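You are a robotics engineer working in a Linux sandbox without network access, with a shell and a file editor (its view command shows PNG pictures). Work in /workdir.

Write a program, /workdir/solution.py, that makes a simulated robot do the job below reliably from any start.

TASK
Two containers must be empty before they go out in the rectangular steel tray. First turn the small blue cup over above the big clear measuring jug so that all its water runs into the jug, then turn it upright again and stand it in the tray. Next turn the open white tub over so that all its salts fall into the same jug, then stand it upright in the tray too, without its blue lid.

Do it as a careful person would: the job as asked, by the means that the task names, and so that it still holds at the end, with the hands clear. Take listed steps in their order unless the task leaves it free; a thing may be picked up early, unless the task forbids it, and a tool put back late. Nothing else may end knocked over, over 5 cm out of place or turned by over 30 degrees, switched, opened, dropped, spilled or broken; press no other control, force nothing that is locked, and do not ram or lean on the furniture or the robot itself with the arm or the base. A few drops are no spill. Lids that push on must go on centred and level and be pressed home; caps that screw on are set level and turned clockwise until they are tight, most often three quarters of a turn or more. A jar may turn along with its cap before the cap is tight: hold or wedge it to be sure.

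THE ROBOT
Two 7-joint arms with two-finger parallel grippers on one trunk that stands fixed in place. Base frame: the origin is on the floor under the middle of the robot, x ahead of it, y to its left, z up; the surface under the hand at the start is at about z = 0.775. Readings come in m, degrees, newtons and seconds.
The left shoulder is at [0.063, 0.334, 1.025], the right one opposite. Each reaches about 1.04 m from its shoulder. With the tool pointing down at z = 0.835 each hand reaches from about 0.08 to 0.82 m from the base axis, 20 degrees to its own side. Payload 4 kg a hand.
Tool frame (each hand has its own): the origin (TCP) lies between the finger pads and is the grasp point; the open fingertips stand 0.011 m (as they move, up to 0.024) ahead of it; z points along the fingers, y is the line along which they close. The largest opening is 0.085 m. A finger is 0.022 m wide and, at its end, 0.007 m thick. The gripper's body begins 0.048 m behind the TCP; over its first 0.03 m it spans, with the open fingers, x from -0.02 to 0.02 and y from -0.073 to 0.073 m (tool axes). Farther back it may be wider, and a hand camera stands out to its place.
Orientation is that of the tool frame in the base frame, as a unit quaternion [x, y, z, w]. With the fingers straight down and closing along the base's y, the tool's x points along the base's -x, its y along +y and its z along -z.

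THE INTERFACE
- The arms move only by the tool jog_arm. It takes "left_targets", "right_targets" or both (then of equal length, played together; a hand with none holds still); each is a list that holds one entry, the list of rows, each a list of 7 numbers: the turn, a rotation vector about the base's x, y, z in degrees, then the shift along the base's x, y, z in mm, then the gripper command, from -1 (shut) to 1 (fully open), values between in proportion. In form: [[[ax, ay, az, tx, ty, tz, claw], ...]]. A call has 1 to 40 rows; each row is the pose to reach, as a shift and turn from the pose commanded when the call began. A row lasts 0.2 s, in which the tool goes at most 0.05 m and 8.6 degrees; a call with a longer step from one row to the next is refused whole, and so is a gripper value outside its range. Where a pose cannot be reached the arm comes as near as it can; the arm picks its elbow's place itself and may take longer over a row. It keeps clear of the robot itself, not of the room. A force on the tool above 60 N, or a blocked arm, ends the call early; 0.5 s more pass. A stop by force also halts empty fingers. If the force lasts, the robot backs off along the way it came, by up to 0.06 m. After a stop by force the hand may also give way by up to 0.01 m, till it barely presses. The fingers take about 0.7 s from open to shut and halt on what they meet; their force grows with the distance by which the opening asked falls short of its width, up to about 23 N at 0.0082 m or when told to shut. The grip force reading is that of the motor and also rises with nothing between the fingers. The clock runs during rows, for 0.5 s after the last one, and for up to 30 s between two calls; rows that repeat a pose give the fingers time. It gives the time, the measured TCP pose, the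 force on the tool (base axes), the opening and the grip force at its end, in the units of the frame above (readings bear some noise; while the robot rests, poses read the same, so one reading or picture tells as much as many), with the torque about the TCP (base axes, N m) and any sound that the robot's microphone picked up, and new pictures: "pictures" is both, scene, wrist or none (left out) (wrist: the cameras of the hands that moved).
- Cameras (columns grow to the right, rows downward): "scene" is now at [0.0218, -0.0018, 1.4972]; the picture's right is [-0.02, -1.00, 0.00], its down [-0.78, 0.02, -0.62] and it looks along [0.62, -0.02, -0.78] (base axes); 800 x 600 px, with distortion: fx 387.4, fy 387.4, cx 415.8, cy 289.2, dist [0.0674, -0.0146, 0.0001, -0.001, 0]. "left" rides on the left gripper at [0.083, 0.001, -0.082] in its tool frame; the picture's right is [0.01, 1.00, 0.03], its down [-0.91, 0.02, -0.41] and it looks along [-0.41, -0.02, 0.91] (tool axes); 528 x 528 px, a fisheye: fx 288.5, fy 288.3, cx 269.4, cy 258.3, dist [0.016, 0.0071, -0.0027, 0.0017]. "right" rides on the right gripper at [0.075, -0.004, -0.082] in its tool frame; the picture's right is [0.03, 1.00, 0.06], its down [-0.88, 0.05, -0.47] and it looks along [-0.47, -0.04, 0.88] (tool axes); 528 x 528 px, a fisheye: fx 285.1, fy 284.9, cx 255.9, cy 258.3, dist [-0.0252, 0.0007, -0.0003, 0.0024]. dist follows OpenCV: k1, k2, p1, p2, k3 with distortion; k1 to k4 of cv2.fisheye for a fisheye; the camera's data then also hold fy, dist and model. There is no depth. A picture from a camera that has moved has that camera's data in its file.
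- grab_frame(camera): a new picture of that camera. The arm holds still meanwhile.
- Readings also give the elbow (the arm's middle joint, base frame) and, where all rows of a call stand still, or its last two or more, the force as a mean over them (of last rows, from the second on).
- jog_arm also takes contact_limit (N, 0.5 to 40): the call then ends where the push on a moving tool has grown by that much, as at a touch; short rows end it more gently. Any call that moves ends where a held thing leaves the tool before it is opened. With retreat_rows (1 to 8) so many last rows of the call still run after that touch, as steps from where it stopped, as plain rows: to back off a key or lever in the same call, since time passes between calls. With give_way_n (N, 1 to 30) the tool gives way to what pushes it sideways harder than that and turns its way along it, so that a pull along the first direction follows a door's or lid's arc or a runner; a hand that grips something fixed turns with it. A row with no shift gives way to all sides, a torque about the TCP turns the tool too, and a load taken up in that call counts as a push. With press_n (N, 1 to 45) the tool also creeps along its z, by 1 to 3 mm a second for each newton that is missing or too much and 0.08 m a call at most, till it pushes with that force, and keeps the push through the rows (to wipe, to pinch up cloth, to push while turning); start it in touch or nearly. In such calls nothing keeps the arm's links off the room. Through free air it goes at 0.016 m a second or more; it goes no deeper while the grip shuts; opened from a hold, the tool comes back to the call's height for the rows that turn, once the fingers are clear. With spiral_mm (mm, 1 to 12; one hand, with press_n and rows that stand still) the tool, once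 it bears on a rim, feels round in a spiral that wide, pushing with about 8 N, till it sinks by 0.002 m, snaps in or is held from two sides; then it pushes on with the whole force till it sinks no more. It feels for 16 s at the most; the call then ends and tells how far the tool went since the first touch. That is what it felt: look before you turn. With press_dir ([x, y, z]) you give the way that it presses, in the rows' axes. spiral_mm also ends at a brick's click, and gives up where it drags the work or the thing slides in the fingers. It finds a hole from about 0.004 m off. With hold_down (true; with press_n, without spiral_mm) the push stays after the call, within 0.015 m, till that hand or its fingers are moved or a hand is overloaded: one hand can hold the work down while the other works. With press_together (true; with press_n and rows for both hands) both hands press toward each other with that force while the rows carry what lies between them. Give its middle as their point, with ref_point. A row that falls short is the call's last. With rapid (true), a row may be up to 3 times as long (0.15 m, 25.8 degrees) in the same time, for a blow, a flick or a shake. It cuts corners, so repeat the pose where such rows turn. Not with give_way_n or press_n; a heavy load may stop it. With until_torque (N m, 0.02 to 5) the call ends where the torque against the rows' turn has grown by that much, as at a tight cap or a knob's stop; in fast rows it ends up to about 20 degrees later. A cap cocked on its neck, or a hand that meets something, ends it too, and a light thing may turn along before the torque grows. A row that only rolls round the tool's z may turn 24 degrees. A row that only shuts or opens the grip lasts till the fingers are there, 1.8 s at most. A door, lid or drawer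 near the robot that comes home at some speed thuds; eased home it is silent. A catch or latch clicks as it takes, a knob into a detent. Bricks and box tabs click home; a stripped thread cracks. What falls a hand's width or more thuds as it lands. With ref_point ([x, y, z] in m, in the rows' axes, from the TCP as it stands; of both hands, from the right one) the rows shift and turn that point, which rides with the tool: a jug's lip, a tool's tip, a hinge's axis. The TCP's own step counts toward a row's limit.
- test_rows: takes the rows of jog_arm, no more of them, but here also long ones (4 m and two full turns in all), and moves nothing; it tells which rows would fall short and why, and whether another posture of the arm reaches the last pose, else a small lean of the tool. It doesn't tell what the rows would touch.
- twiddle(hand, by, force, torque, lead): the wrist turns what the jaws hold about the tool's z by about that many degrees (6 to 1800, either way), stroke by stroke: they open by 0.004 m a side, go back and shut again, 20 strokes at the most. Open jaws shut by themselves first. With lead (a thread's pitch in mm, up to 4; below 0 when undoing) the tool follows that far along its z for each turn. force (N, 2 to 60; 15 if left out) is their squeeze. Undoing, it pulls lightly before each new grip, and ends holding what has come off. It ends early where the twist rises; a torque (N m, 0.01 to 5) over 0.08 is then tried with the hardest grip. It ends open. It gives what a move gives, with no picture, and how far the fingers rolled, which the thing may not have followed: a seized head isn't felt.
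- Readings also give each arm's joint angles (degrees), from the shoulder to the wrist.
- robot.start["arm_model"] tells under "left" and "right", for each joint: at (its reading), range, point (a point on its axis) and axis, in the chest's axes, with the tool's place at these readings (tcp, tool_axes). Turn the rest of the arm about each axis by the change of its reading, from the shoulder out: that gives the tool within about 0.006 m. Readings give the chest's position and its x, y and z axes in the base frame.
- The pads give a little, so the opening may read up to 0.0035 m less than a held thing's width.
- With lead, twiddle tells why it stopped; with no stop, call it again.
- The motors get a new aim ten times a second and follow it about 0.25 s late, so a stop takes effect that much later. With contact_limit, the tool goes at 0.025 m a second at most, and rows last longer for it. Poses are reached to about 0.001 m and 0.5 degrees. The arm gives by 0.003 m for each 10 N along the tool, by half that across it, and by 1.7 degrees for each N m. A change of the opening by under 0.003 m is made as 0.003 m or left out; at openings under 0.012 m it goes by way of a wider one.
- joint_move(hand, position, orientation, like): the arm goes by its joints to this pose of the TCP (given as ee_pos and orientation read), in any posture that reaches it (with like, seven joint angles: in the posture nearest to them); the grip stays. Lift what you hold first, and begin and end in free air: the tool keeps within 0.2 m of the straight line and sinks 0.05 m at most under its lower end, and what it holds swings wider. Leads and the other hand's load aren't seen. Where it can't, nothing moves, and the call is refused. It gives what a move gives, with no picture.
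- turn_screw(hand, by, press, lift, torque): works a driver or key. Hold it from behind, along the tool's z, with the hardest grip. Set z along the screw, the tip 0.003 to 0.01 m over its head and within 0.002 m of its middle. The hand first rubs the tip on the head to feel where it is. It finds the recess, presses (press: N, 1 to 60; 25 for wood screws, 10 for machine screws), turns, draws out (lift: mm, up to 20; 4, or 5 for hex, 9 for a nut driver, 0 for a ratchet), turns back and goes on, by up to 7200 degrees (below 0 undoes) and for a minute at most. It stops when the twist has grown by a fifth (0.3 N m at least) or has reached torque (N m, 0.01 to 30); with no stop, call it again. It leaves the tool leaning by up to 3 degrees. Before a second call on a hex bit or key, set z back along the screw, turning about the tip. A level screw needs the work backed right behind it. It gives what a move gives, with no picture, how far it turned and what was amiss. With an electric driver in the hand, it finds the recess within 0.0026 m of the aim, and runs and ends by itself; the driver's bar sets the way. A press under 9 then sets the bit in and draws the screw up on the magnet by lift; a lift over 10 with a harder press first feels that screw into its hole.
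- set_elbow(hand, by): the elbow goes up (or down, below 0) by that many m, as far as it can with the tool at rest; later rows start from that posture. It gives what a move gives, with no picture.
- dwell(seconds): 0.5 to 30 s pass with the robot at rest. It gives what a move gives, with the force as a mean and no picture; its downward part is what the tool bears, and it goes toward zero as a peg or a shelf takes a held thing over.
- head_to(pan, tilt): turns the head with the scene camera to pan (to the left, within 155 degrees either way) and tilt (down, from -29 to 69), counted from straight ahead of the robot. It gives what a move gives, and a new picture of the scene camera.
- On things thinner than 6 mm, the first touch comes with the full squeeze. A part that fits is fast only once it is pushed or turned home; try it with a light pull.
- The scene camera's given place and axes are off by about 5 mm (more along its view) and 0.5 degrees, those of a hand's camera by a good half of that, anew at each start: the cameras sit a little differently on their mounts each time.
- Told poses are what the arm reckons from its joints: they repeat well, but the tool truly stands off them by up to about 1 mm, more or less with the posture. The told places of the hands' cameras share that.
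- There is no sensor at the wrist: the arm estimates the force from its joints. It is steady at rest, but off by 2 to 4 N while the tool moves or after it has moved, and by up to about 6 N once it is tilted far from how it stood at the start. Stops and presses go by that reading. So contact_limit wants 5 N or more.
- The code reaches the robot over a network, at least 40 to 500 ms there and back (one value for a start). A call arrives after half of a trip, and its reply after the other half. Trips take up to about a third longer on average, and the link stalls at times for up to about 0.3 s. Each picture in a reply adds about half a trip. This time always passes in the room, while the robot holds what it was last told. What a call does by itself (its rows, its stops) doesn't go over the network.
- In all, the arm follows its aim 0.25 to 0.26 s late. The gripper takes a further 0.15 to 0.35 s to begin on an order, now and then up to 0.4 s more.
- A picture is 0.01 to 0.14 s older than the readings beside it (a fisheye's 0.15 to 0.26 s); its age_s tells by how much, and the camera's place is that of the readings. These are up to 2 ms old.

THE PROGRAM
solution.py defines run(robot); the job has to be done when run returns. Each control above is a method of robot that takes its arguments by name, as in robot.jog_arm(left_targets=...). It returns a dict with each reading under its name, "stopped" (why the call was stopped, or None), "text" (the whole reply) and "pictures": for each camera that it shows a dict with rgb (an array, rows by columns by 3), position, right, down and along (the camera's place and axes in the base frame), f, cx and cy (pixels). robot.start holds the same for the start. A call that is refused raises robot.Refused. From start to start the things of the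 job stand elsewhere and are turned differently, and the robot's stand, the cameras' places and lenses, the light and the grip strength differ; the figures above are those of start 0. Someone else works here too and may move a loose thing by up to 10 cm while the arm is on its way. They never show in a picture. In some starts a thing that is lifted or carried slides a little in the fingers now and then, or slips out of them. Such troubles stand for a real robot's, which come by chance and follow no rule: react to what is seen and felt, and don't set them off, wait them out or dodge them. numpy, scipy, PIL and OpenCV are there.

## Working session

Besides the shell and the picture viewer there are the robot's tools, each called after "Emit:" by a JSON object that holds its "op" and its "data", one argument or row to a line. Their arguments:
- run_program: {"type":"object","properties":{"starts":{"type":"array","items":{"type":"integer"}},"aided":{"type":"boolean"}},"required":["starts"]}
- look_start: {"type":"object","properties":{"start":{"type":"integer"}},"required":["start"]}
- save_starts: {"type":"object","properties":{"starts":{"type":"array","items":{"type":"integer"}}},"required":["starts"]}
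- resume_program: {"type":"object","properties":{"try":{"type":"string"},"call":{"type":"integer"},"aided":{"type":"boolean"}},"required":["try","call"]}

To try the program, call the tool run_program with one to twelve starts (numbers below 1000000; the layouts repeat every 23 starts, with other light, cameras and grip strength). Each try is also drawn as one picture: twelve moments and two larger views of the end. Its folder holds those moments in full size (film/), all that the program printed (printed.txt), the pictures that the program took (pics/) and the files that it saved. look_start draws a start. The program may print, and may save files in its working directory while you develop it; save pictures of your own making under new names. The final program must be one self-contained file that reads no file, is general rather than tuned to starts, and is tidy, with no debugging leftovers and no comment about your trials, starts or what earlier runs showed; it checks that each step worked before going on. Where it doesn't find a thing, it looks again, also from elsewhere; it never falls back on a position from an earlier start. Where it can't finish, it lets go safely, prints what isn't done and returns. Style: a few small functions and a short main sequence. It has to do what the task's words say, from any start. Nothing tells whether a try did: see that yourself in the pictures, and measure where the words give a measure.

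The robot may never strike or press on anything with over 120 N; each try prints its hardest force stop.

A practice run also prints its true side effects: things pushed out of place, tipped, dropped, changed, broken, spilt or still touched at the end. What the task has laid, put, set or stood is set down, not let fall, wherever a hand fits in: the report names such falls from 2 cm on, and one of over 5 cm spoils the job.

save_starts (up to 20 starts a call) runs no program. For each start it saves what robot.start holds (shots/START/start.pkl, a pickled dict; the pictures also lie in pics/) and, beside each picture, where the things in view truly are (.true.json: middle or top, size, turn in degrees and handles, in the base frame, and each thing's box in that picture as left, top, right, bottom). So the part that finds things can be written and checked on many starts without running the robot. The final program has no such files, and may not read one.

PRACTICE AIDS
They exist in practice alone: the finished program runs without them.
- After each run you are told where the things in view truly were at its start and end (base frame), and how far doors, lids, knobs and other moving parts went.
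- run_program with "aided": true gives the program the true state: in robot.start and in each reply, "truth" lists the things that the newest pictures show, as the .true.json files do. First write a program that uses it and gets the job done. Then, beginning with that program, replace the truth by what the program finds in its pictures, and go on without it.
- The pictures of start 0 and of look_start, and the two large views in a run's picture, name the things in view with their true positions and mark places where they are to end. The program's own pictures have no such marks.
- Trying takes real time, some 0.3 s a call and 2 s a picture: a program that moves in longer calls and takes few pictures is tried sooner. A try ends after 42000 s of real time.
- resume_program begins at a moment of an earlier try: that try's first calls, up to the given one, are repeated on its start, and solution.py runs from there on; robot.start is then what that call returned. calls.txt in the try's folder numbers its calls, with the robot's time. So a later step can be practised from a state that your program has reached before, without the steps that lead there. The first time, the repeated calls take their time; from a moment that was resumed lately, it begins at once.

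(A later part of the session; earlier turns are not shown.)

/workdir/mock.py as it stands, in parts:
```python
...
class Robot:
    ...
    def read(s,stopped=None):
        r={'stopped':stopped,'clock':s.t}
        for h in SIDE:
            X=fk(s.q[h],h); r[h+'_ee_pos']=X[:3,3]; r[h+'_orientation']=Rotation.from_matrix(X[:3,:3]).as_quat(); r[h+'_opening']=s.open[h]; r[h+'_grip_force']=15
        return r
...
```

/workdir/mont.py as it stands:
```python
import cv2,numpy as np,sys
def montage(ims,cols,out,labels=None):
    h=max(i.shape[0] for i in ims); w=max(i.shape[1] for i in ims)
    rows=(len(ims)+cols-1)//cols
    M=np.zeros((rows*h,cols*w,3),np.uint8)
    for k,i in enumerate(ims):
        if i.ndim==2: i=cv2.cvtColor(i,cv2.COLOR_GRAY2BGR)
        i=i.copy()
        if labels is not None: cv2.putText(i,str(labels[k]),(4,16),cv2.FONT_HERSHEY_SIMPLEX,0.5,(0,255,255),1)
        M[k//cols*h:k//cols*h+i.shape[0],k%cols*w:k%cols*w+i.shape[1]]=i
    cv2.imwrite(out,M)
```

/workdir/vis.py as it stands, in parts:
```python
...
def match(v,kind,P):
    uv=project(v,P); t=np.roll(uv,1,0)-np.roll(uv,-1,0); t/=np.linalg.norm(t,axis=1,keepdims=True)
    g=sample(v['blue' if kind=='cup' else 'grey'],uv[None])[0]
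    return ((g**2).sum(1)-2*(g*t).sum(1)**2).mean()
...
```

```bash
cd /workdir && sed -n 1,420p solution.py
```

```text
"""Empty the blue cup, then the salts tub, into the jug and stand both in the steel tray.

A thing is known by its rim, as the array (x, y, z, scale, yaw), and is found by matching
the rim's outline to the edges in pictures of the hand cameras. Poses are 4 x 4 matrices;
lengths are in metres and angles in degrees.
"""
from collections import namedtuple
from contextlib import suppress
from functools import cache
from itertools import product
from operator import itemgetter

import cv2
import numpy as np
from scipy.fft import fft2, ifft2
from scipy.ndimage import gaussian_filter1d
from scipy.optimize import minimize
from scipy.spatial.transform import Rotation
from scipy.special import cosdg, sindg

# A rim at scale 1: half length, half width, corner radius, height, how far inside it its
# visible edges run, and the least match that counts as seeing it.
Shape = namedtuple("Shape", "length width radius height insets seen")
SHAPE = {
    "cup": Shape(0.0228, 0.0228, 0.0228, 0.045, [0], 0.3),
    "tub": Shape(0.037, 0.037, 0.037, 0.0595, [0.0022], 0.16),
    "jug": Shape(0.063, 0.063, 0.063, 0.153, [0], 0.06),
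    "tray": Shape(0.1051, 0.0576, 0.0236, 0.042, [0, 0.005], 0.1),
}
# A container: how far ahead of the TCP and above it the rim's middle is held, by how much
# it is squeezed, its place along the tray, the part of its radius where contents show, and
# their least contrast.
Hold = namedtuple("Hold", "ahead above squeeze slot contents contrast")
HOLD = {
    "cup": Hold(0.01, 0.01, 0.0075, 0.052, (0.7, 0.88), 0.07),
    "tub": Hold(0.002, 0.016, 0.014, 0.035, (0.2, 0.38), 0.125),
}
# Work at a thing: the place along it, and the ways to choose from. A way is a list of poses,
# counted from that place and heading along x; the first so many are for looking.
Step = namedtuple("Step", "kind along looks ways")

TABLE_HEIGHT, TRAY_FLOOR = 0.775, 0.004  # at scale 1
SIDE = {"right": -1, "left": 1}
UPPER_ARM, FOREARM, WRIST, OPEN = 0.421, 0.314, 0.31, 0.085
PITCH = 45  # of the fingers below level while a container is upright
OVER = 150  # how far a container is turned over
NEAR = 0.012  # a thing seen within this distance of its place has stayed there
GENTLE = 19  # grip force in newtons that leaves the cup round
UP = np.array([0.0, 0.0, 1.0])


class Trouble(Exception):
    """A step did not work."""


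# ---------------------------------------------------------------- geometry

def apart(a, b):
    """Distance as seen from above."""
    return np.hypot(a[..., 0] - b[..., 0], a[..., 1] - b[..., 1])


def turn(axes, degrees):
    return Rotation.from_euler(axes, degrees, degrees=True).as_matrix()


def pose(position, rotation=np.eye(3)):
    return np.vstack([np.column_stack([rotation, position]), [0, 0, 0, 1]])


def aim(yaw, pitch=PITCH, roll=0):
    """Tool axes with the fingers heading for yaw, pitch below level, the camera on top."""
    return turn("ZYZ", [yaw, 90 + pitch, 180 + roll])


def heading(vector):
    return np.degrees(np.arctan2(vector[1], vector[0]))


def carried(frame, points):
    return points @ frame[:3, :3].T + frame[:3, 3]


def raised(frame, z):
    return pose(max(z - frame[2, 3], 0) * UP) @ frame


def change(a, b):
    """Turn (degrees) and shift from pose a to pose b."""
    spin = Rotation.from_matrix(b[:3, :3] @ a[:3, :3].T)
    return spin.as_rotvec(degrees=True), b[:3, 3] - a[:3, 3]


def glide(poses, step, angle):
    """The way through these poses in short steps and turns, without the first pose."""
    for a, b in zip(poses, poses[1:]):
        spin, shift = change(a, b)
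        n = 1 + int(max(np.linalg.norm(shift) / step, np.linalg.norm(spin) / angle))
        for t in np.arange(1, n + 1) / n:
            turned = Rotation.from_rotvec(t * spin, degrees=True).as_matrix()
            yield pose(a[:3, 3] + t * shift, turned @ a[:3, :3])


def shoulder(hand):
    return np.array([0.063, 0.334 * SIDE[hand], 1.025])


def hand_balls(opening):
    """Balls (x, y, z, radius) that cover fingers, camera and, last, the wrist."""
    f = opening / 2
    half = np.array([
        (0, f + 0.002, 0.008, 0.012), (0, f + 0.005, -0.012, 0.012),
        (0, f + 0.017, -0.03, 0.016), (0, 0.055, -0.055, 0.019), (0, 0.055, -0.075, 0.019),
        (0, 0.02, -0.06, 0.021), (-0.036, 0.012, -0.1, 0.021), (0.083, 0, -0.1, 0.024),
        (0.055, 0.03, -0.157, 0.022), (0, 0, -0.115, 0.04), (0, 0, -0.16, 0.042),
        (0, 0, -0.21, 0.042), (0, 0, -0.26, 0.045), (0, 0, -0.31, 0.05)])
    return np.vstack([half, half * [1, -1, 1, 1]])


@cache
def outline(kind, inset, n):
    """Evenly spaced points of a rim at scale 1, as complex numbers."""
    a, b, r = np.subtract(SHAPE[kind][:3], inset)
    t = (np.arange(401) + 0.5) * np.pi / 200
    p = r * np.exp(1j * t) + (a - r) * np.sign(np.cos(t)) + 1j * (b - r) * np.sign(np.sin(t))
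    run = np.append(0, np.cumsum(abs(np.diff(p))))
    return np.interp(np.arange(n) * run[-1] / n, run, p)


def rim(kind, thing, inset=0, n=120):
    p = outline(kind, inset, n) * thing[3] * np.exp(1j * np.radians(thing[4]))
    return thing[:3] + np.column_stack([p.real, p.imag, np.zeros(n)])


# ------------------------------------------------------------------ vision

def project(view, points):
    """Pixels of points in the picture of a hand's fisheye camera."""
    offset = points - view["position"]
    x, y, z = (offset @ view[axis] for axis in ("right", "down", "along"))
    r = np.hypot(x, y) + 1e-12
    angle = np.arctan2(r, z)
    gain = angle * np.polyval([*view["dist"][::-1], 1], angle ** 2) / r
    return np.stack([view["f"] * gain * x + view["cx"], view["fy"] * gain * y + view["cy"]], -1)


def sample(image, pixels):
    return cv2.remap(image, pixels.astype(np.float32), None, cv2.INTER_LINEAR)


def blurred(image, blur):
    return cv2.GaussianBlur(image.astype(np.float32), (0, 0), blur)


def slopes(image):
    return np.dstack([cv2.Sobel(image, -1, 1, 0), cv2.Sobel(image, -1, 0, 1)])


def mount_error(views):
    """How far a camera sits from its told place (tool axes), by where it shows the edges
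    of the open fingers and of the palm."""
    greys = [blurred(view["rgb"].mean(2), 1.1) for view in views]
    slope = slopes(blurred(np.max([grey / np.percentile(grey, 90) for grey in greys], 0), 0.5))
    pad = [(-10.1, 41.9, -19.5), (-12.7, 43.3, 12.5), (7, 43, 12.5), (7, 50, 12.5)]
    lines = [*zip(pad, pad[1:]), ((-1.9, 11, -42.4), (-1.9, 19, -42.4))]
    error = np.zeros(3)
    for step in (0.001, 0.0002):
        errors, score = error + step * np.mgrid[-11:12, -11:12, -11:12].reshape(3, -1).T, 0
        for side, (a, b) in product((1, -1), lines):
            line = np.linspace(a, b, 10)[1:-1] * [1, side, 1] / 1000
            pixels = project(views[0], carried(views[0]["tool"], line - errors[:, None]))
            u, v = pixels[0, -1] - pixels[0, 0]
            score = score + side * (sample(slope, pixels) @ [v, -u]).mean(1) / np.hypot(u, v)
        error = errors[score.argmax()]
    return error


def unhidden(view, balls):
    """1 for the pixels that none of the tool's balls covers, else 0."""
    clear = np.ones(view["rgb"].shape[:2], np.float32)
    for centre, radius in zip(carried(view["tool"], balls[:, :3]), balls[:, 3]):
        distance = np.linalg.norm(centre - view["position"])
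        if (centre - view["position"]) @ view["along"] > 0.4 * distance > 0.016:
            size = int(view["f"] * radius / distance + 3)
            cv2.circle(clear, project(view, centre).astype(int).tolist(), size, 0, -1)
    return clear


def edge_map(image):
    """Slopes, scaled so that the strongest edge of each neighbourhood is nearly 1."""
    slope = slopes(image)
    power = (slope ** 2).sum(2)
    local = cv2.dilate(power, np.ones((5, 5))) + 3 * np.median(power) + 1e-9
    return slope / np.sqrt(local)[..., None]


def with_edges(view):
    """Add the edges of blueness and, away from anything blue, those of a warm brightness
    without its soft shading."""
    log = np.log(view["rgb"] + 0.25 * np.median(view["rgb"]) + 1)
    blue, warm = blurred(log @ [-1, 0, 1], 1.2), log @ [4, 1, -2]
    grey = blurred(warm, 0.8) - 0.7 * blurred(warm, 4)
    plain = cv2.dilate(blue, np.ones((9, 9)))[..., None] < np.median(blue) + 0.33
    return dict(view, blue=edge_map(-blue), grey=edge_map(grey) * plain, clear=np.ones_like(blue))


def edges_at(view, kind, points):
    """Pixels, edges and weights (near and unhidden counts most) of a grid of points."""
    pixels = project(view, points)
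    weight = sample(view["clear"], pixels) / ((points - view["position"]) ** 2).sum(-1)
    return pixels, sample(view["blue" if kind == "cup" else "grey"], pixels), weight


def level_grid(middle, n, step):
    x, y = (np.mgrid[:n, :n] - n // 2) * step
    return np.dstack([x, y, 0 * x]) + middle


def plan_view(views, kind, grid):
    """Edges on a level grid, as complex numbers whose angle is twice the edge's."""
    total, weights = 0, 1
    for view in views:
        pixels, edge, weight = edges_at(view, kind, grid)
        a, b = ((edge * d).sum(2) for d in np.gradient(pixels, axis=(0, 1)))
        total = total + weight * (edge ** 2).sum(2) * (a + 1j * b) ** 2 / (a * a + b * b + 1e-9)
        weights = weights + weight
    return (total / weights).astype(np.complex64)


def rim_match(views, kind, thing):
    """For each point of a rim, how well edges run along it, best if darker inside."""
    total, weights = 0, 1
    points = np.array([rim(kind, thing, inset) for inset in SHAPE[kind].insets])
    for view in views:
        pixels, edge, weight = edges_at(view, kind, points)
        tangent = (np.roll(pixels, 1, 1) - np.roll(pixels, -1, 1)) @ [1, 1j]
        edge = gaussian_filter1d(edge @ [1, 1j] * abs(tangent) / (tangent + 1e-9), 5, mode="wrap")
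        match = np.where(edge.imag < 0, 1, 0.6) * edge.imag ** 2 - edge.real ** 2
        total, weights = total + weight * match, weights + weight
    return (total / weights).mean(0)


def fit(views, kind, thing, deep=False):
    """Settle a rim on the edges nearby (deep: in height too); gives its match and the thing."""
    steps = np.diag([0.002, 0.002, 0.003 * deep, 0, 2 * (kind == "tray")])
    steps = steps[steps.any(1)]
    simplex = np.vstack([np.zeros(len(steps)), np.eye(len(steps))])
    best = minimize(lambda u: -rim_match(views, kind, thing + u @ steps).mean(), simplex[0],
                    method="Nelder-Mead",
                    options=dict(initial_simplex=simplex, xatol=0.05, fatol=0.002))
    thing = thing + best.x @ steps
    arcs = rim_match(views, kind, thing).reshape(12, -1).mean(1)
    return np.sqrt(arcs.clip(0)).mean() ** 2, thing


def candidates(views, kind, guess, within):
    """The likeliest places within that distance of a guess, by correlation in plan view."""
    n = 512 if within > 0.2 else 256
    step = 2.05 * (within + SHAPE[kind].length) / n
    grid = level_grid(guess[:3], n, step)
    spectrum, scores = fft2(plan_view(views, kind, grid)), []
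    yaws = guess[4] + (np.arange(-90, 90, 3) if kind == "tray" else np.zeros(1))
    for yaw in yaws:
        kernel = np.zeros_like(spectrum)
        for inset in SHAPE[kind].insets:
            p = rim(kind, [0, 0, 0, guess[3] / step, yaw], inset, 400)[:, :2]
            across = -((np.roll(p, 1, 0) - np.roll(p, -1, 0)) @ [1, 1j]) ** 2
            np.add.at(kernel, tuple(np.rint(p.T).astype(int)), across / abs(across))
        scores.append(blurred(ifft2(spectrum * fft2(kernel).conj()).real, 1.2))
    best, which = np.max(scores, 0), np.argmax(scores, 0)
    best[apart(grid, guess) > within] = -np.inf
    for _ in range(6 if within > 0.05 else 2):
        peak = np.unravel_index(best.argmax(), best.shape)
        best[apart(grid, grid[peak]) < 8 * step] = -np.inf
        yield np.array([*grid[peak], guess[3], yaws[which[peak]]])


def search(views, kind, guess, within, deep=False):
    """The thing as it is seen within that distance of a guess, or None. It takes less
    evidence to confirm the guess than to leave it."""
    levels = np.arange(-0.025, 0.012, 0.005) if deep else [0]
    places = [place for z in levels
              for place in candidates(views, kind, guess + [0, 0, z, 0, 0], within)]
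    match, thing = fit(views, kind, guess, deep)
    best, other = max((fit(views, kind, place, deep) for place in places), key=itemgetter(0))
    if best > 1.3 * match:
        match, thing = best, other
    needed = SHAPE[kind].seen * (0.5 if apart(thing, guess) <= NEAR else 1)
    return thing if match > needed else None


def search_table(views, kind, table):
    """The thing as it is seen standing anywhere on a table of that height, or None."""
    scale = table / TABLE_HEIGHT
    return search(views, kind, np.r_[0.55, 0, table + SHAPE[kind].height * scale, scale, 0], 0.58)


def table_height(views):
    """The level on which the edges of all pictures agree best, refined by the cup's rim."""
    def agreement(z):
        return (abs(plan_view(views, None, level_grid([0.65, 0, z], 200, 0.005))) ** 3).sum()
    z = max(np.arange(0.63, 0.86, 0.005), key=agreement)
    cup = search_table(views, "cup", z)
    if cup is None:
        return z
    return z + 0.8 * (fit(views, "cup", cup, deep=True)[1][2] + 0.002 - cup[2])


def in_fingers(view, kind, grasp, scale):
    """Where the rim's middle of a held container is (tool frame; None if it isn't seen
    upright), and whether it looks empty, without grains or a waterline."""
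    level = pose([0, 0, 0], aim(0)) @ np.linalg.inv(view["tool"])
    axes = {axis: level[:3, :3] @ view[axis] for axis in ("right", "down", "along")}
    view = dict(view, position=carried(level, view["position"]), **axes)
    thing = search([view], kind, np.r_[aim(0) @ grasp, scale, 0], 0.02, deep=True)
    if thing is None:
        return None, False
    low = thing - [0, 0, 0.75 * SHAPE[kind].height * scale, 0, 0]
    rings = [rim(kind, low * [1, 1, 1, part, 1]) for part in np.linspace(*HOLD[kind].contents)]
    grey = blurred(view["rgb"].mean(2) + 1, 1)
    darker = sample(1 - grey / blurred(grey, 4), project(view, np.array(rings)))
    return thing[:3] @ aim(0), np.median(darker.max(0)) < HOLD[kind].contrast


# --------------------------------------------------------------- the robot

class Cell:
    """The robot's working hand, its last readings and what it knows of the table."""

    def __init__(self, robot):
        self.robot, self.now = robot, robot.start
        self.hand, self.asked = "left", OPEN
        self.held = self.grasp = None  # the container, and its rim's middle in the tool frame
        self.home = self.seat = None  # the tool's pose and the grasp when it was taken
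        self.loose = self.empty = False  # what the last look at it showed
        self.table = self.scale = None
        self.mounts, self.things, self.emptied = {}, {}, []
        self.failures = dict.fromkeys(SIDE, 0)

    @property
    def tool(self):
        axes = Rotation.from_quat(self.now[self.hand + "_orientation"]).as_matrix()
        return pose(self.now[self.hand + "_ee_pos"], axes)

    @property
    def opening(self):
        return self.now[self.hand + "_opening"]

    @property
    def gripping(self):
        return self.held and self.opening > self.asked + 0.0006

    @property
    def may_spill(self):
        return self.loose and self.held not in self.emptied

    def rows(self, way):
        claw = 2 * self.asked / OPEN - 1
        changes = (change(self.tool, goal) for goal in way)
        rows = [np.r_[spin, 1000 * shift, claw].tolist() for spin, shift in changes]
        return {self.hand + "_targets": [rows]}

    def reaches(self, way):
        return "would fall short" not in self.robot.test_rows(**self.rows(way))["text"]

    def move(self, *goals, step=0.04, rapid=False):
        way = list(glide([self.tool, *goals, goals[-1]], step, 20 if rapid else 8))
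        for first in range(0, len(way), 40):
            self.now = self.robot.jog_arm(rapid=rapid, **self.rows(way[first:first + 40]))
            if self.now["stopped"]:
                raise Trouble(self.now["stopped"])
        if self.held:
            self.keep_grip()

    def keep_grip(self):
        """Follow a tapered wall that has slid up, as far as thin plastic bears it."""
        if not self.gripping:
            raise Trouble(f"the {self.held} is not felt in the fingers")
        squeeze, more = self.opening - self.asked, 0.0031
        if squeeze < 0.005 and self.now[self.hand + "_grip_force"] * (1 + more / squeeze) < GENTLE:
            self.grip(self.asked - more)

    def lower(self, goal, slack):
        """Go down till a touch, which must not come more than slack above the goal."""
        for _ in range(2):
            way = list(glide([self.tool, goal], 0.0035, 8))[:40]
            self.now = self.robot.jog_arm(contact_limit=6, **self.rows(way))
            if self.tool[2, 3] < goal[2, 3] + slack:
                return
        raise Trouble("something is in the way of the hand")

    def grip(self, opening):
        self.asked = min(opening, OPEN)
        self.move(self.tool)

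    def lift_elbow(self):
        self.now = self.robot.set_elbow(hand=self.hand, by=0.3)

    def rise(self):
        if self.tool[2, 3] < 1.09:
            self.move(raised(self.tool, 1.1))

    def park(self):
        self.rise()
        side = SIDE[self.hand]
        facing = Rotation.from_matrix(aim(-40 * side, 55)).as_quat().tolist()
        self.now = self.robot.joint_move(hand=self.hand, position=[0.42, 0.33 * side, 1.28],
                                         orientation=facing, like=[0, 0, 0, 90, 0, 45, 0])

    def unpark(self):
        """Bring a parked hand forward first, so that the shoulder doesn't flip later."""
        if self.tool[2, 3] > 1.25:
            side = SIDE[self.hand]
            self.move(pose([0.56, 0.1 * side, 1.1], aim(-50 * side, 55)))

    def check_hold(self, view):
        seen, self.empty = in_fingers(view, self.held, self.grasp, self.scale)
        self.loose = seen is None or np.linalg.norm(seen - self.seat) > NEAR
        if seen is not None:
            self.grasp = seen
```

```bash
cd /workdir && sed -n 420,735p solution.py
```

```text
            self.grasp = seen

    def look(self, *poses):
        """Views of the hand's camera from these poses. The first ones also calibrate it, and
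        each shows how a held container sits in the fingers."""
        views = []
        for goal in poses:
            self.move(goal)
            picture = self.robot.grab_frame(camera=self.hand)["pictures"][self.hand]
            views.append(with_edges(dict(picture, tool=self.tool)))
        if self.hand not in self.mounts:
            self.mounts[self.hand] = mount_error(views)
        for view in views:
            view["position"] = view["position"] + view["tool"][:3, :3] @ self.mounts[self.hand]
            balls = hand_balls(self.opening)
            if self.held:
                self.check_hold(view)
                balls = np.vstack([balls, [*self.grasp, SHAPE[self.held].radius * self.scale]])
            view["clear"] = unhidden(view, balls)
        return views


# ---------------------------------------------------------------- planning

def best_grasp(kind):
    return [HOLD[kind].ahead, 0, HOLD[kind].above] @ aim(0)


def upright(grasp, *offsets):
    """Poses that put the rim's middle so far (back, up) from a place."""
    return [pose([-back, 0, up] - aim(0) @ grasp, aim(0)) for back, up in offsets]


def turning_over(grasp, radius, height, side, steepest):
    """Poses that tip a container forward and to a side, its lip low over the jug's middle.
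    The less steeply the fingers may point down on the way, the farther the arm reaches."""
    ahead, left, up = aim(0)
    for tilt in np.linspace(6, OVER, 25):
        forward = (sindg(steepest) - cosdg(tilt) * sindg(PITCH)) / (sindg(tilt) * cosdg(PITCH))
        forward = min(forward, 0.9)
        outward = forward * ahead + side * np.sqrt(1 - forward ** 2) * left
        x, y, z = sindg(tilt) * outward - cosdg(tilt) * up
        axes = aim(0, np.degrees(np.arcsin(z)), heading([-x, y]))
        lip = grasp + radius * outward
        stream = lip + 0.01 * (cosdg(tilt) * outward + sindg(tilt) * up)
        balls = np.vstack([hand_balls(2 * radius), [*lip, 0], [*lip - height * up, 0.01]])
        x, y, z = axes @ (balls[:, :3] - stream).T
        past_jug = (np.hypot(x, y) - balls[:, 3] - 0.11).clip(0)
        yield pose((0.012 + balls[:, 3] - z - 2 * past_jug).max() * UP - axes @ stream, axes)


def taking(cell, kind):
    return Step(kind, 0, 3, [upright(cell.grasp, (0, 0.21), (0, 0.055), (0, 0.055), (0, 0))])


def pouring(cell, kind):
    radius, height = SHAPE[kind].radius * cell.scale, SHAPE[kind].height * cell.scale
    look = upright(cell.grasp, (0.12, height + 0.04))
    return Step("jug", 0, 1, [
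        [*look, *turning_over(cell.grasp, radius, height, SIDE[cell.hand], steepest)]
        for steepest in (90, 60, 52, PITCH)])


def standing(cell, kind):
    """The cup goes to the tray's end nearer the jug, and the second container opposite."""
    others = [other for other in cell.emptied if other != kind and in_tray(cell, other)]
    end = -on_tray(cell, others[0])[0] if others else on_tray(cell, "jug")[0]
    z = (SHAPE[kind].height - SHAPE["tray"].height + TRAY_FLOOR) * cell.scale
    down = upright(cell.grasp, (0, z + 0.06), (0, z - 0.012))
    looks = pose([-0.095, 0, 0.15], aim(0, 75)), pose([-0.14, 0, 0.15], aim(0))
    return Step("tray", np.copysign(HOLD[kind].slot, end), 1, [[look, *down] for look in looks])


def on_tray(cell, kind):
    """Where a thing is along and across the tray, at scale 1."""
    tray = cell.things["tray"]
    return ((cell.things[kind] - tray)[:3] @ turn("Z", tray[4]))[:2] / cell.scale


def in_tray(cell, kind):
    return all(abs(on_tray(cell, kind)) + SHAPE[kind].radius < SHAPE["tray"][:2])


def place_of(cell, step):
    thing = cell.things[step.kind]
    return thing[:3] + step.along * cell.scale * turn("Z", thing[4])[:, 0]


def posture(hand, way):
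    """The wrist's distance from the shoulder and its three angles, with the elbow on top."""
    arm = (way[:, :3, 3] - WRIST * way[:, :3, 2] - shoulder(hand)).T
    reach = np.linalg.norm(arm, axis=0)
    bent = (FOREARM ** 2 + reach ** 2 - UPPER_ARM ** 2) / (2 * FOREARM * reach)
    slope = np.degrees(np.arccos(arm[2] / reach) + np.arccos(bent.clip(-1, 1)))
    forearm = turn("ZY", np.column_stack([heading(arm), slope]))
    wrist = Rotation.from_matrix(forearm.transpose(0, 2, 1) @ way[:, :3, :3])
    twist, bend, roll = wrist.as_euler("ZYZ", degrees=True).T
    return reach, (SIDE[hand] * twist - 90) % 360 - 270, bend, (SIDE[hand] * roll - 90) % 360 - 90


def strain(cell, way, opening, spared):
    """Grows as a way nears the end of the arm's reach, the wall on the right or a thing, and
    as it takes the wrist toward its stops or toward straight, where it may flip."""
    balls = hand_balls(opening)
    centres = np.array([carried(frame, balls[:, :3]) for frame in way])
    reach, twist, bend, roll = posture(cell.hand, way)
    awkward = np.array([(abs(twist + 85).max() - 40) / 70, (35 - bend.min()) / 40,
                        (bend.max() - 105) / 40, (roll.max() - 130) / 60]).clip(0, 1)
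    room = [(0.735 - reach.max()) / 0.07, (reach.min() - 0.25) / 0.1,
            (centres[..., 1].min() + 0.58) / 0.1]
    for kind in SHAPE.keys() - spared:
        thing = cell.things[kind]
        beside = apart(centres[:, :, None], rim(kind, thing, n=24)).min(2)
        gap = np.hypot(beside, (centres[..., 2] - thing[2]).clip(0)) - balls[:, 3]
        room.append(gap.min() / (0.07 if kind == "jug" else 0.02))
    return awkward @ awkward + sum(max(1 - part, 0) ** 2 + 10 * (part < 0) for part in room)


def may_jam(cell, yaw, opening):
    """Whether fingers at this heading could wedge between the tray's long sides."""
    span = (opening + 0.018) * abs(cosdg(yaw - cell.things["tray"][4]))
    return span > 1.46 * SHAPE["tray"].width * cell.scale


def options(cell, kind, step):
    """The step's ways at all headings, each with its cost, the easiest first."""
    place, side, found = place_of(cell, step), SIDE[cell.hand], []
    opening = OPEN if step.kind == kind else 2 * SHAPE[kind].radius * cell.scale
    easiest = heading(place - shoulder(cell.hand)) - side * 35
    for (rank, way), yaw in product(enumerate(step.ways), np.arange(-126, 31, 6) * side):
        way = pose([0, 0, 0], turn("Z", yaw)) @ way
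        cost = strain(cell, pose(place) @ way, opening, {kind, step.kind})
        cost += 2 * (step.kind == "tray" and may_jam(cell, yaw, opening))
        found.append((cost + 0.1 * rank + ((yaw - easiest) / 100) ** 2, way))
    return sorted(found, key=itemgetter(0))


def overhead(cell, goal):
    """The way to a goal, higher than the jug."""
    return [raised(frame, cell.things["jug"][2] + 0.1) for frame in (cell.tool, goal)] + [goal]


def set_out(cell, kind, step):
    """Go to the beginning of the easiest way that the arm can follow, and give that way."""
    place = pose(place_of(cell, step))
    for cost, way in options(cell, kind, step)[:20]:
        lead = overhead(cell, place @ way[0])
        if cost < 10 and cell.reaches(lead):
            cell.move(*lead)
            cell.lift_elbow()
            if cell.reaches(place @ way[1:]):
                return way
    cell.failures[cell.hand] += 1
    raise Trouble(f"the {cell.hand} hand can't get at the {step.kind}")


# ----------------------------------------------------------------- the job

def survey(cell, attempt):
    """Look over the table with both hands, from other places at each attempt."""
    views, shift = [], 0.04 * np.sin(attempt * np.array([1.3, 2.6, 0]))
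    stops = (0.58, 0.13, 25, 70), (0.62, 0.32, 10, 70), (0.34, 0.14, 45, 80), (0.33, 0.34, 25, 80)
    for cell.hand in SIDE:
        cell.park()
    for cell.hand, side in SIDE.items():
        views += cell.look(cell.tool, *(pose([x, side * y, 1.1] + shift, aim(-side * yaw, pitch))
                                        for x, y, yaw, pitch in stops))
        cell.park()
    if len(cell.things) < len(SHAPE):
        cell.things, cell.table = {}, table_height(views)
        cell.scale = cell.table / TABLE_HEIGHT
    for kind, shape in SHAPE.items():
        thing = search(views, kind, cell.things[kind], 0.13) if kind in cell.things else None
        if thing is None:
            thing = search_table(views, kind, cell.table)
        if thing is None:
            raise Trouble(f"the {kind} is not seen standing on the table")
        cell.things[kind] = thing


def stays_put(cell, kind, viewpoint, within=0.13):
    """Find a thing again, in doubt also from elsewhere; true if it is where it was."""
    old = cell.things[kind]
    new = search(cell.look(viewpoint), kind, old, within)
    if new is None or apart(new, old) > NEAR:
        high = raised(viewpoint, cell.things["jug"][2] + 0.12)
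        around = [high @ pose([0.02, y, -0.06]) for y in (0.07, -0.07)]
        new = search(cell.look(high, *around, high)[1:], kind, old, within + 0.02)
    if new is None:
        raise Trouble(f"the {kind} is no longer seen")
    if kind == "tray":
        for rider in filter(lambda other: in_tray(cell, other), cell.emptied):
            cell.things[rider][:2] += (new - old)[:2]
    cell.things[kind] = new
    return apart(new, old) <= NEAR


def approach(cell, kind, plan):
    """Close in on a step's thing till it and the grasp are seen to stay put; gives the way.
    A full container that has slid far in the fingers is first put down and taken anew."""
    for _ in range(6):
        if cell.may_spill:
            let_go(cell)
            take(cell, kind)
        step, planned = plan(cell, kind), cell.grasp
        way = set_out(cell, kind, step)
        viewpoints = pose(place_of(cell, step)) @ way[:step.looks]
        if all(stays_put(cell, step.kind, view) for view in viewpoints) and not cell.may_spill:
            return pose(place_of(cell, step)) @ way @ pose(planned - cell.grasp)
    raise Trouble(f"the {step.kind} or the grasp does not stay put")


def choose_hand(cell, kind):
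    """Go on with the hand that has the easier work with a container."""
    plans = {taking: 4, standing: 1} | ({} if kind in cell.emptied else {pouring: 2})
    last, cost = cell.hand, {}
    for cell.hand in SIDE:
        cost[cell.hand] = 5 * cell.failures[cell.hand] + 0.5 * (cell.hand != last) + sum(
            weight * options(cell, kind, plan(cell, kind))[0][0] for plan, weight in plans.items())
    cell.hand, easier = last, min(cost, key=cost.get)
    if easier != last:
        cell.park()
        cell.hand = easier
    cell.unpark()


def take(cell, kind):
    cell.grasp = best_grasp(kind)
    choose_hand(cell, kind)
    *_, above, around = approach(cell, kind, taking)
    cell.move(above)
    cell.lower(around, 0.004)
    cell.grip(2 * SHAPE[kind].radius * cell.scale - HOLD[kind].squeeze)
    cell.held, cell.seat = kind, cell.grasp
    cell.look(cell.tool)
    if cell.loose:
        raise Trouble(f"the {kind} does not sit well in the fingers")
    cell.home, cell.seat = cell.tool, cell.grasp


def release(cell):
    """Open the fingers just enough to draw them up past what stands between them."""
    width = 2 * SHAPE[cell.held].radius * cell.scale if cell.held else cell.opening
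    cell.held, cell.home, cell.loose = None, None, False
    cell.grip(width + 0.005)
    if cell.opening < cell.asked - 0.0005:  # they press on the tray's sides and would lift it
        cell.grip(width + 0.002)
    cell.move(pose(0.05 * UP) @ cell.tool, step=0.015)
    cell.asked = OPEN


def let_go(cell):
    """Free the hand; a container that it still holds is stood back where it was taken."""
    if cell.gripping and cell.home is not None:
        down = pose(-0.008 * UP) @ cell.home @ pose(cell.seat - cell.grasp)
        cell.move(*overhead(cell, pose(0.07 * UP) @ down))
        cell.lower(down, 0.04)
    release(cell)


def pour(cell, kind):
    """Turn the held container over above the jug and upright again, till it looks empty."""
    for _ in range(3):
        viewpoint, *tipping = approach(cell, kind, pouring)
        cell.move(tipping[0], step=0.025)
        cell.move(*tipping[1:], rapid=True)
        cell.robot.dwell(seconds=1.5)
        cell.move(*tipping[::-2], rapid=True)
        cell.look(viewpoint)
        if cell.empty:
            cell.emptied.append(kind)
            return
    raise Trouble(f"the {kind} is not empty yet")


def stand_in_tray(cell, kind):
    viewpoint, above, down = approach(cell, kind, standing)
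    cell.move(above)
    cell.lower(down, 0.03)
    cell.things[kind][:2] = carried(cell.tool, cell.grasp)[:2]
    cell.things[kind][2] = cell.table + (TRAY_FLOOR + SHAPE[kind].height) * cell.scale
    release(cell)
    for placed in cell.emptied:
        stays_put(cell, placed, viewpoint, within=0.06)
        if not in_tray(cell, placed):
            raise Trouble(f"the {placed} does not stand in the tray")


def left_to_do(cell):
    return [kind for kind in HOLD if kind not in cell.emptied or not in_tray(cell, kind)]


def run(robot):
    cell, slipped = Cell(robot), False
    for attempt in range(5):
        try:
            if cell.held:
                let_go(cell)
            if not slipped:
                survey(cell, attempt)
            for kind in left_to_do(cell):
                take(cell, kind)
                if kind not in cell.emptied:
                    pour(cell, kind)
                stand_in_tray(cell, kind)
            cell.rise()
            return
        except (Trouble, robot.Refused) as trouble:
            print(f"Attempt {attempt + 1} ended: {trouble}")
            slipped = cell.held and not cell.gripping
            with suppress(Trouble, robot.Refused):
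                let_go(cell)
                cell.rise()
    for kind in left_to_do(cell) or HOLD:
        state = "seen in the tray" if kind in cell.emptied else "emptied, nor in the tray"
        print(f"Not done: the {kind} is not {state}")
```

View /workdir/runs/021_start111/film.png

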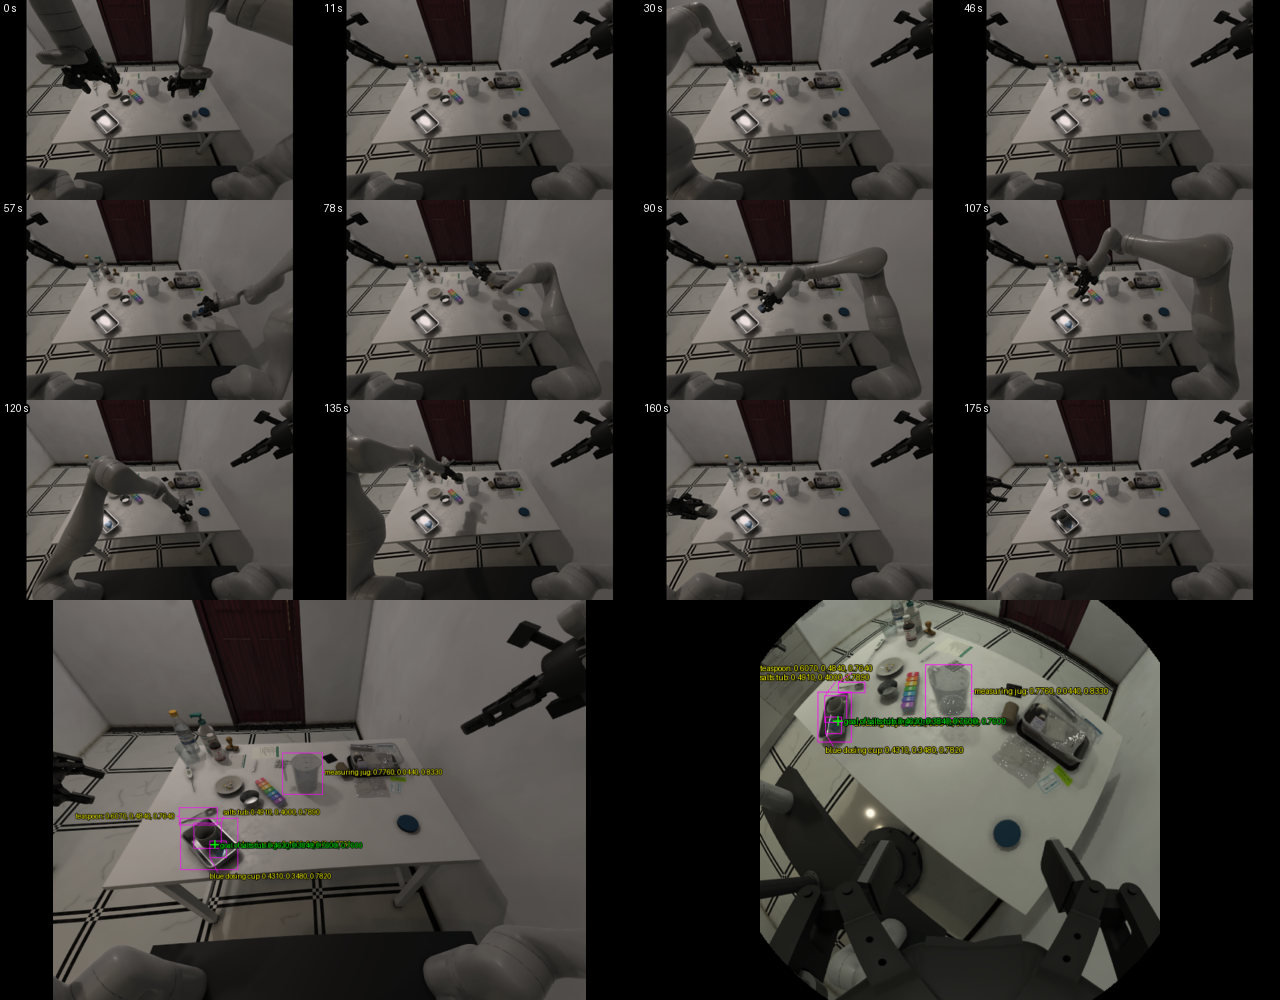

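```bash
cd /workdir && for s in $(seq 111 122); do echo $s $(ls runs/021_start$s/pics/*.png | xargs -n1 basename | sed 's/.png//' | tail -19); done
```

```text
111 026_left 028_left 040_right 042_right 044_right 051_right 058_right 066_right 073_right 081_right 092_left 095_left 097_left 103_left 110_left 118_left 125_left 132_left 134_left
112 044_left 051_left 058_left 068_left 075_left 083_left 085_left 088_left 090_left 092_left 099_left 101_left 104_left 110_left 117_left 124_left 131_left 140_left 142_left
113 027_left 029_left 040_left 042_left 044_left 050_left 057_left 065_left 072_left 080_left 091_right 094_right 096_right 102_right 108_right 116_right 123_right 130_right 132_right
114 027_left 029_left 040_left 042_left 044_left 051_left 058_left 066_left 073_left 081_left 088_left 090_left 092_left 098_left 106_left 114_left 121_left 128_left 130_left
115 027_left 029_left 040_left 042_left 044_left 051_left 058_left 067_left 074_left 082_left 089_left 091_left 094_left 100_left 107_left 115_left 122_left 129_left 131_left
116 027_left 029_left 040_left 042_left 045_left 051_left 058_left 067_left 074_left 082_left 089_left 091_left 094_left 100_left 107_left 114_left 121_left 129_left 131_left
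117 027_left 029_left 041_right 043_right 045_right 052_right 059_right 067_right 074_right 082_right 094_left 096_left 098_left 104_left 111_left 119_left 125_left 133_left 135_left
118 027_left 029_left 040_left 042_left 044_left 051_left 058_left 066_left 073_left 081_left 088_left 090_left 092_left 099_left 106_left 114_left 121_left 128_left 130_left
119 027_left 029_left 040_left 042_left 045_left 051_left 059_left 067_left 074_left 081_left 089_left 091_left 093_left 099_left 106_left 114_left 120_left 128_left 130_left
120 026_left 028_left 039_left 041_left 043_left 049_left 056_left 064_left 071_left 079_left 086_left 088_left 090_left 096_left 104_left 112_left 119_left 126_left 128_left
121 027_left 029_left 040_left 042_left 044_left 051_left 058_left 067_left 074_left 082_left 089_left 091_left 093_left 099_left 107_left 115_left 121_left 129_left 131_left
122 027_left 029_left 040_left 042_left 045_left 051_left 059_left 068_left 075_left 083_left 090_left 092_left 095_left 101_left 108_left 115_left 123_left 130_left 132_left
```

```bash
cd /workdir && cat > chk.py <<'E'
import sys,glob,cv2,re,os
from mont import montage
def calls(d): return open(d+'/calls.txt').read().splitlines()
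def pick(d):
    pics=sorted(p for p in glob.glob(d+'/pics/*.png') if 'scene' not in p)
    num=lambda p:int(os.path.basename(p)[:3])
    dw=[int(re.match(r'\s*(\d+)',l).group(1)) for l in calls(d) if 'dwell' in l]
    out=[]
    for k in dw:
        out.append([p for p in pics if num(p)<k][-1]); out.append([p for p in pics if num(p)>k][0])
    return out+[pics[-1]]
if __name__=='__main__':
    run=sys.argv[1]; out=sys.argv[2]
    ims=[];labs=[]
    for s in sys.argv[3:]:
        ps=pick(f'runs/{run}_start{s}')
        print(s,[os.path.basename(p) for p in ps])
        ps=ps[:2]+ps[-3:]
        for k,p in enumerate(ps):
            im=cv2.imread(p)
            im=im[150:450,114:414] if k<4 else im[60:420,84:444]
            im=cv2.resize(im,(260,260))
            import numpy as np
            im=np.clip(im*(200/np.percentile(im,95)),0,255).astype('uint8')
            ims.append(im);labs.append(f'{s} {os.path.basename(p)[:-4]}')
    montage(ims,5,out,labs)
E
head -5 runs/021_start111/calls.txt | cut -c1-150; python chk.py 021 v/a.png 111 112 113 114 115 116; python chk.py 021 v/b.png 117 118 119 120 121 122
```

```text
1 5.5 s joint_move
2 11.4 s joint_move
3 12.4 s jog_arm
4 12.5 s grab_frame
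5 15.0 s jog_arm
111 ['044_right.png', '051_right.png', '081_right.png', '095_left.png', '134_left.png']
112 ['044_left.png', '051_left.png', '092_left.png', '099_left.png', '142_left.png']
113 ['044_left.png', '057_left.png', '091_right.png', '094_right.png', '132_right.png']
114 ['044_left.png', '051_left.png', '081_left.png', '090_left.png', '130_left.png']
115 ['044_left.png', '051_left.png', '082_left.png', '089_left.png', '131_left.png']
116 ['045_left.png', '051_left.png', '082_left.png', '089_left.png', '131_left.png']
117 ['045_right.png', '052_right.png', '082_right.png', '094_left.png', '135_left.png']
118 ['044_left.png', '051_left.png', '081_left.png', '090_left.png', '130_left.png']
119 ['045_left.png', '051_left.png', '081_left.png', '089_left.png', '130_left.png']
120 ['043_left.png', '056_left.png', '086_left.png', '090_left.png', '128_left.png']
121 ['044_left.png', '051_left.png', '082_left.png', '089_left.png', '131_left.png']
122 ['045_left.png', '051_left.png', '083_left.png', '090_left.png', '132_left.png']
```

```bash
cd /workdir && cat runs/021_start111/calls.txt | awk '{printf "%s:%s:%s  ", $1,$2,$4}' | fold -w 220; echo; grep -c grab_frame runs/021_start111/calls.txt; ls runs/021_start111/pics/*.png | grep -v 000_ | wc -l
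```

```text
1:5.5:joint_move  2:11.4:joint_move  3:12.4:jog_arm  4:12.5:grab_frame  5:15.0:jog_arm  6:15.0:grab_frame  7:16.9:jog_arm  8:17.0:grab_frame  9:19.6:jog_arm  10:19.7:grab_frame  11:21.7:jog_arm  12:21.8:grab_frame  13:24
.5:joint_move  14:25.4:jog_arm  15:25.5:grab_frame  16:27.9:jog_arm  17:28.1:grab_frame  18:29.9:jog_arm  19:30.0:grab_frame  20:32.6:jog_arm  21:32.7:grab_frame  22:34.7:jog_arm  23:34.8:grab_frame  24:37.5:joint_move  
25:45.8:joint_move  26:48.4:jog_arm  27:48.5:test_rows  28:50.9:jog_arm  29:51.8:set_elbow  30:51.9:test_rows  31:52.8:jog_arm  32:52.9:grab_frame  33:54.6:jog_arm  34:54.7:grab_frame  35:55.8:jog_arm  36:55.9:grab_frame
  37:57.0:jog_arm  38:60.7:jog_arm  39:62.5:jog_arm  40:63.5:jog_arm  41:63.5:grab_frame  42:64.2:test_rows  43:68.0:jog_arm  44:68.9:set_elbow  45:68.9:test_rows  46:69.9:jog_arm  47:70.0:grab_frame  48:72.1:jog_arm  49
:78.0:jog_arm  50:80.1:dwell  51:84.6:jog_arm  52:86.1:jog_arm  53:86.2:grab_frame  54:86.6:test_rows  55:90.0:jog_arm  56:92.3:set_elbow  57:92.4:test_rows  58:93.4:jog_arm  59:93.4:grab_frame  60:95.5:jog_arm  61:100.3
:jog_arm  62:101.7:jog_arm  63:103.3:jog_arm  64:105.0:jog_arm  65:105.1:grab_frame  66:107.4:jog_arm  67:110.7:joint_move  68:113.3:jog_arm  69:113.4:test_rows  70:116.4:jog_arm  71:117.2:set_elbow  72:117.3:test_rows  
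73:118.3:jog_arm  74:118.3:grab_frame  75:120.2:jog_arm  76:120.3:grab_frame  77:121.4:jog_arm  78:121.4:grab_frame  79:122.5:jog_arm  80:126.3:jog_arm  81:127.7:jog_arm  82:128.6:jog_arm  83:128.7:grab_frame  84:129.2:t
est_rows  85:133.8:jog_arm  86:135.1:set_elbow  87:135.2:test_rows  88:136.2:jog_arm  89:136.2:grab_frame  90:138.2:jog_arm  91:143.9:jog_arm  92:146.0:dwell  93:150.4:jog_arm  94:152.0:jog_arm  95:152.0:grab_frame  96:1
52.7:test_rows  97:156.7:jog_arm  98:159.4:set_elbow  99:159.5:test_rows  100:160.5:jog_arm  101:160.6:grab_frame  102:163.0:jog_arm  103:167.2:jog_arm  104:168.4:jog_arm  105:169.9:jog_arm  106:171.7:jog_arm  107:171.8:
grab_frame  108:172.9:jog_arm  109:173.0:grab_frame  110:174.7:jog_arm  
27
27
```

```bash
cd /workdir && python - <<'E'
import re
s=open('chk.py').read()
a=s.index('def pick'); b=s.index("if __name__")
s=s[:a]+'''def pick(d):
    pics=sorted(p for p in glob.glob(d+'/pics/*.png') if '/000_' not in p)
    out=[];n=0
    for l in calls(d):
        if 'grab_frame' in l: n+=1
        if 'dwell' in l: out+=[pics[n-1],pics[min(n,len(pics)-1)]]
    return out+[pics[-1]]
'''+s[b:]
open('chk.py','w').write(s)
E
python chk.py 021 v/a.png 111 112 113 114 115 116; python chk.py 021 v/b.png 117 118 119 120 121 122
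```

```text
111 ['058_right.png', '066_right.png', '110_left.png', '118_left.png', '134_left.png']
112 ['058_left.png', '068_left.png', '117_left.png', '124_left.png', '142_left.png']
113 ['057_left.png', '065_left.png', '108_right.png', '116_right.png', '132_right.png']
114 ['058_left.png', '066_left.png', '106_left.png', '114_left.png', '130_left.png']
115 ['058_left.png', '067_left.png', '107_left.png', '115_left.png', '131_left.png']
116 ['058_left.png', '067_left.png', '107_left.png', '114_left.png', '131_left.png']
117 ['059_right.png', '067_right.png', '111_left.png', '119_left.png', '135_left.png']
118 ['058_left.png', '066_left.png', '106_left.png', '114_left.png', '130_left.png']
119 ['059_left.png', '067_left.png', '106_left.png', '114_left.png', '130_left.png']
120 ['056_left.png', '064_left.png', '104_left.png', '112_left.png', '128_left.png']
121 ['058_left.png', '067_left.png', '107_left.png', '115_left.png', '131_left.png']
122 ['059_left.png', '068_left.png', '108_left.png', '115_left.png', '132_left.png']
```

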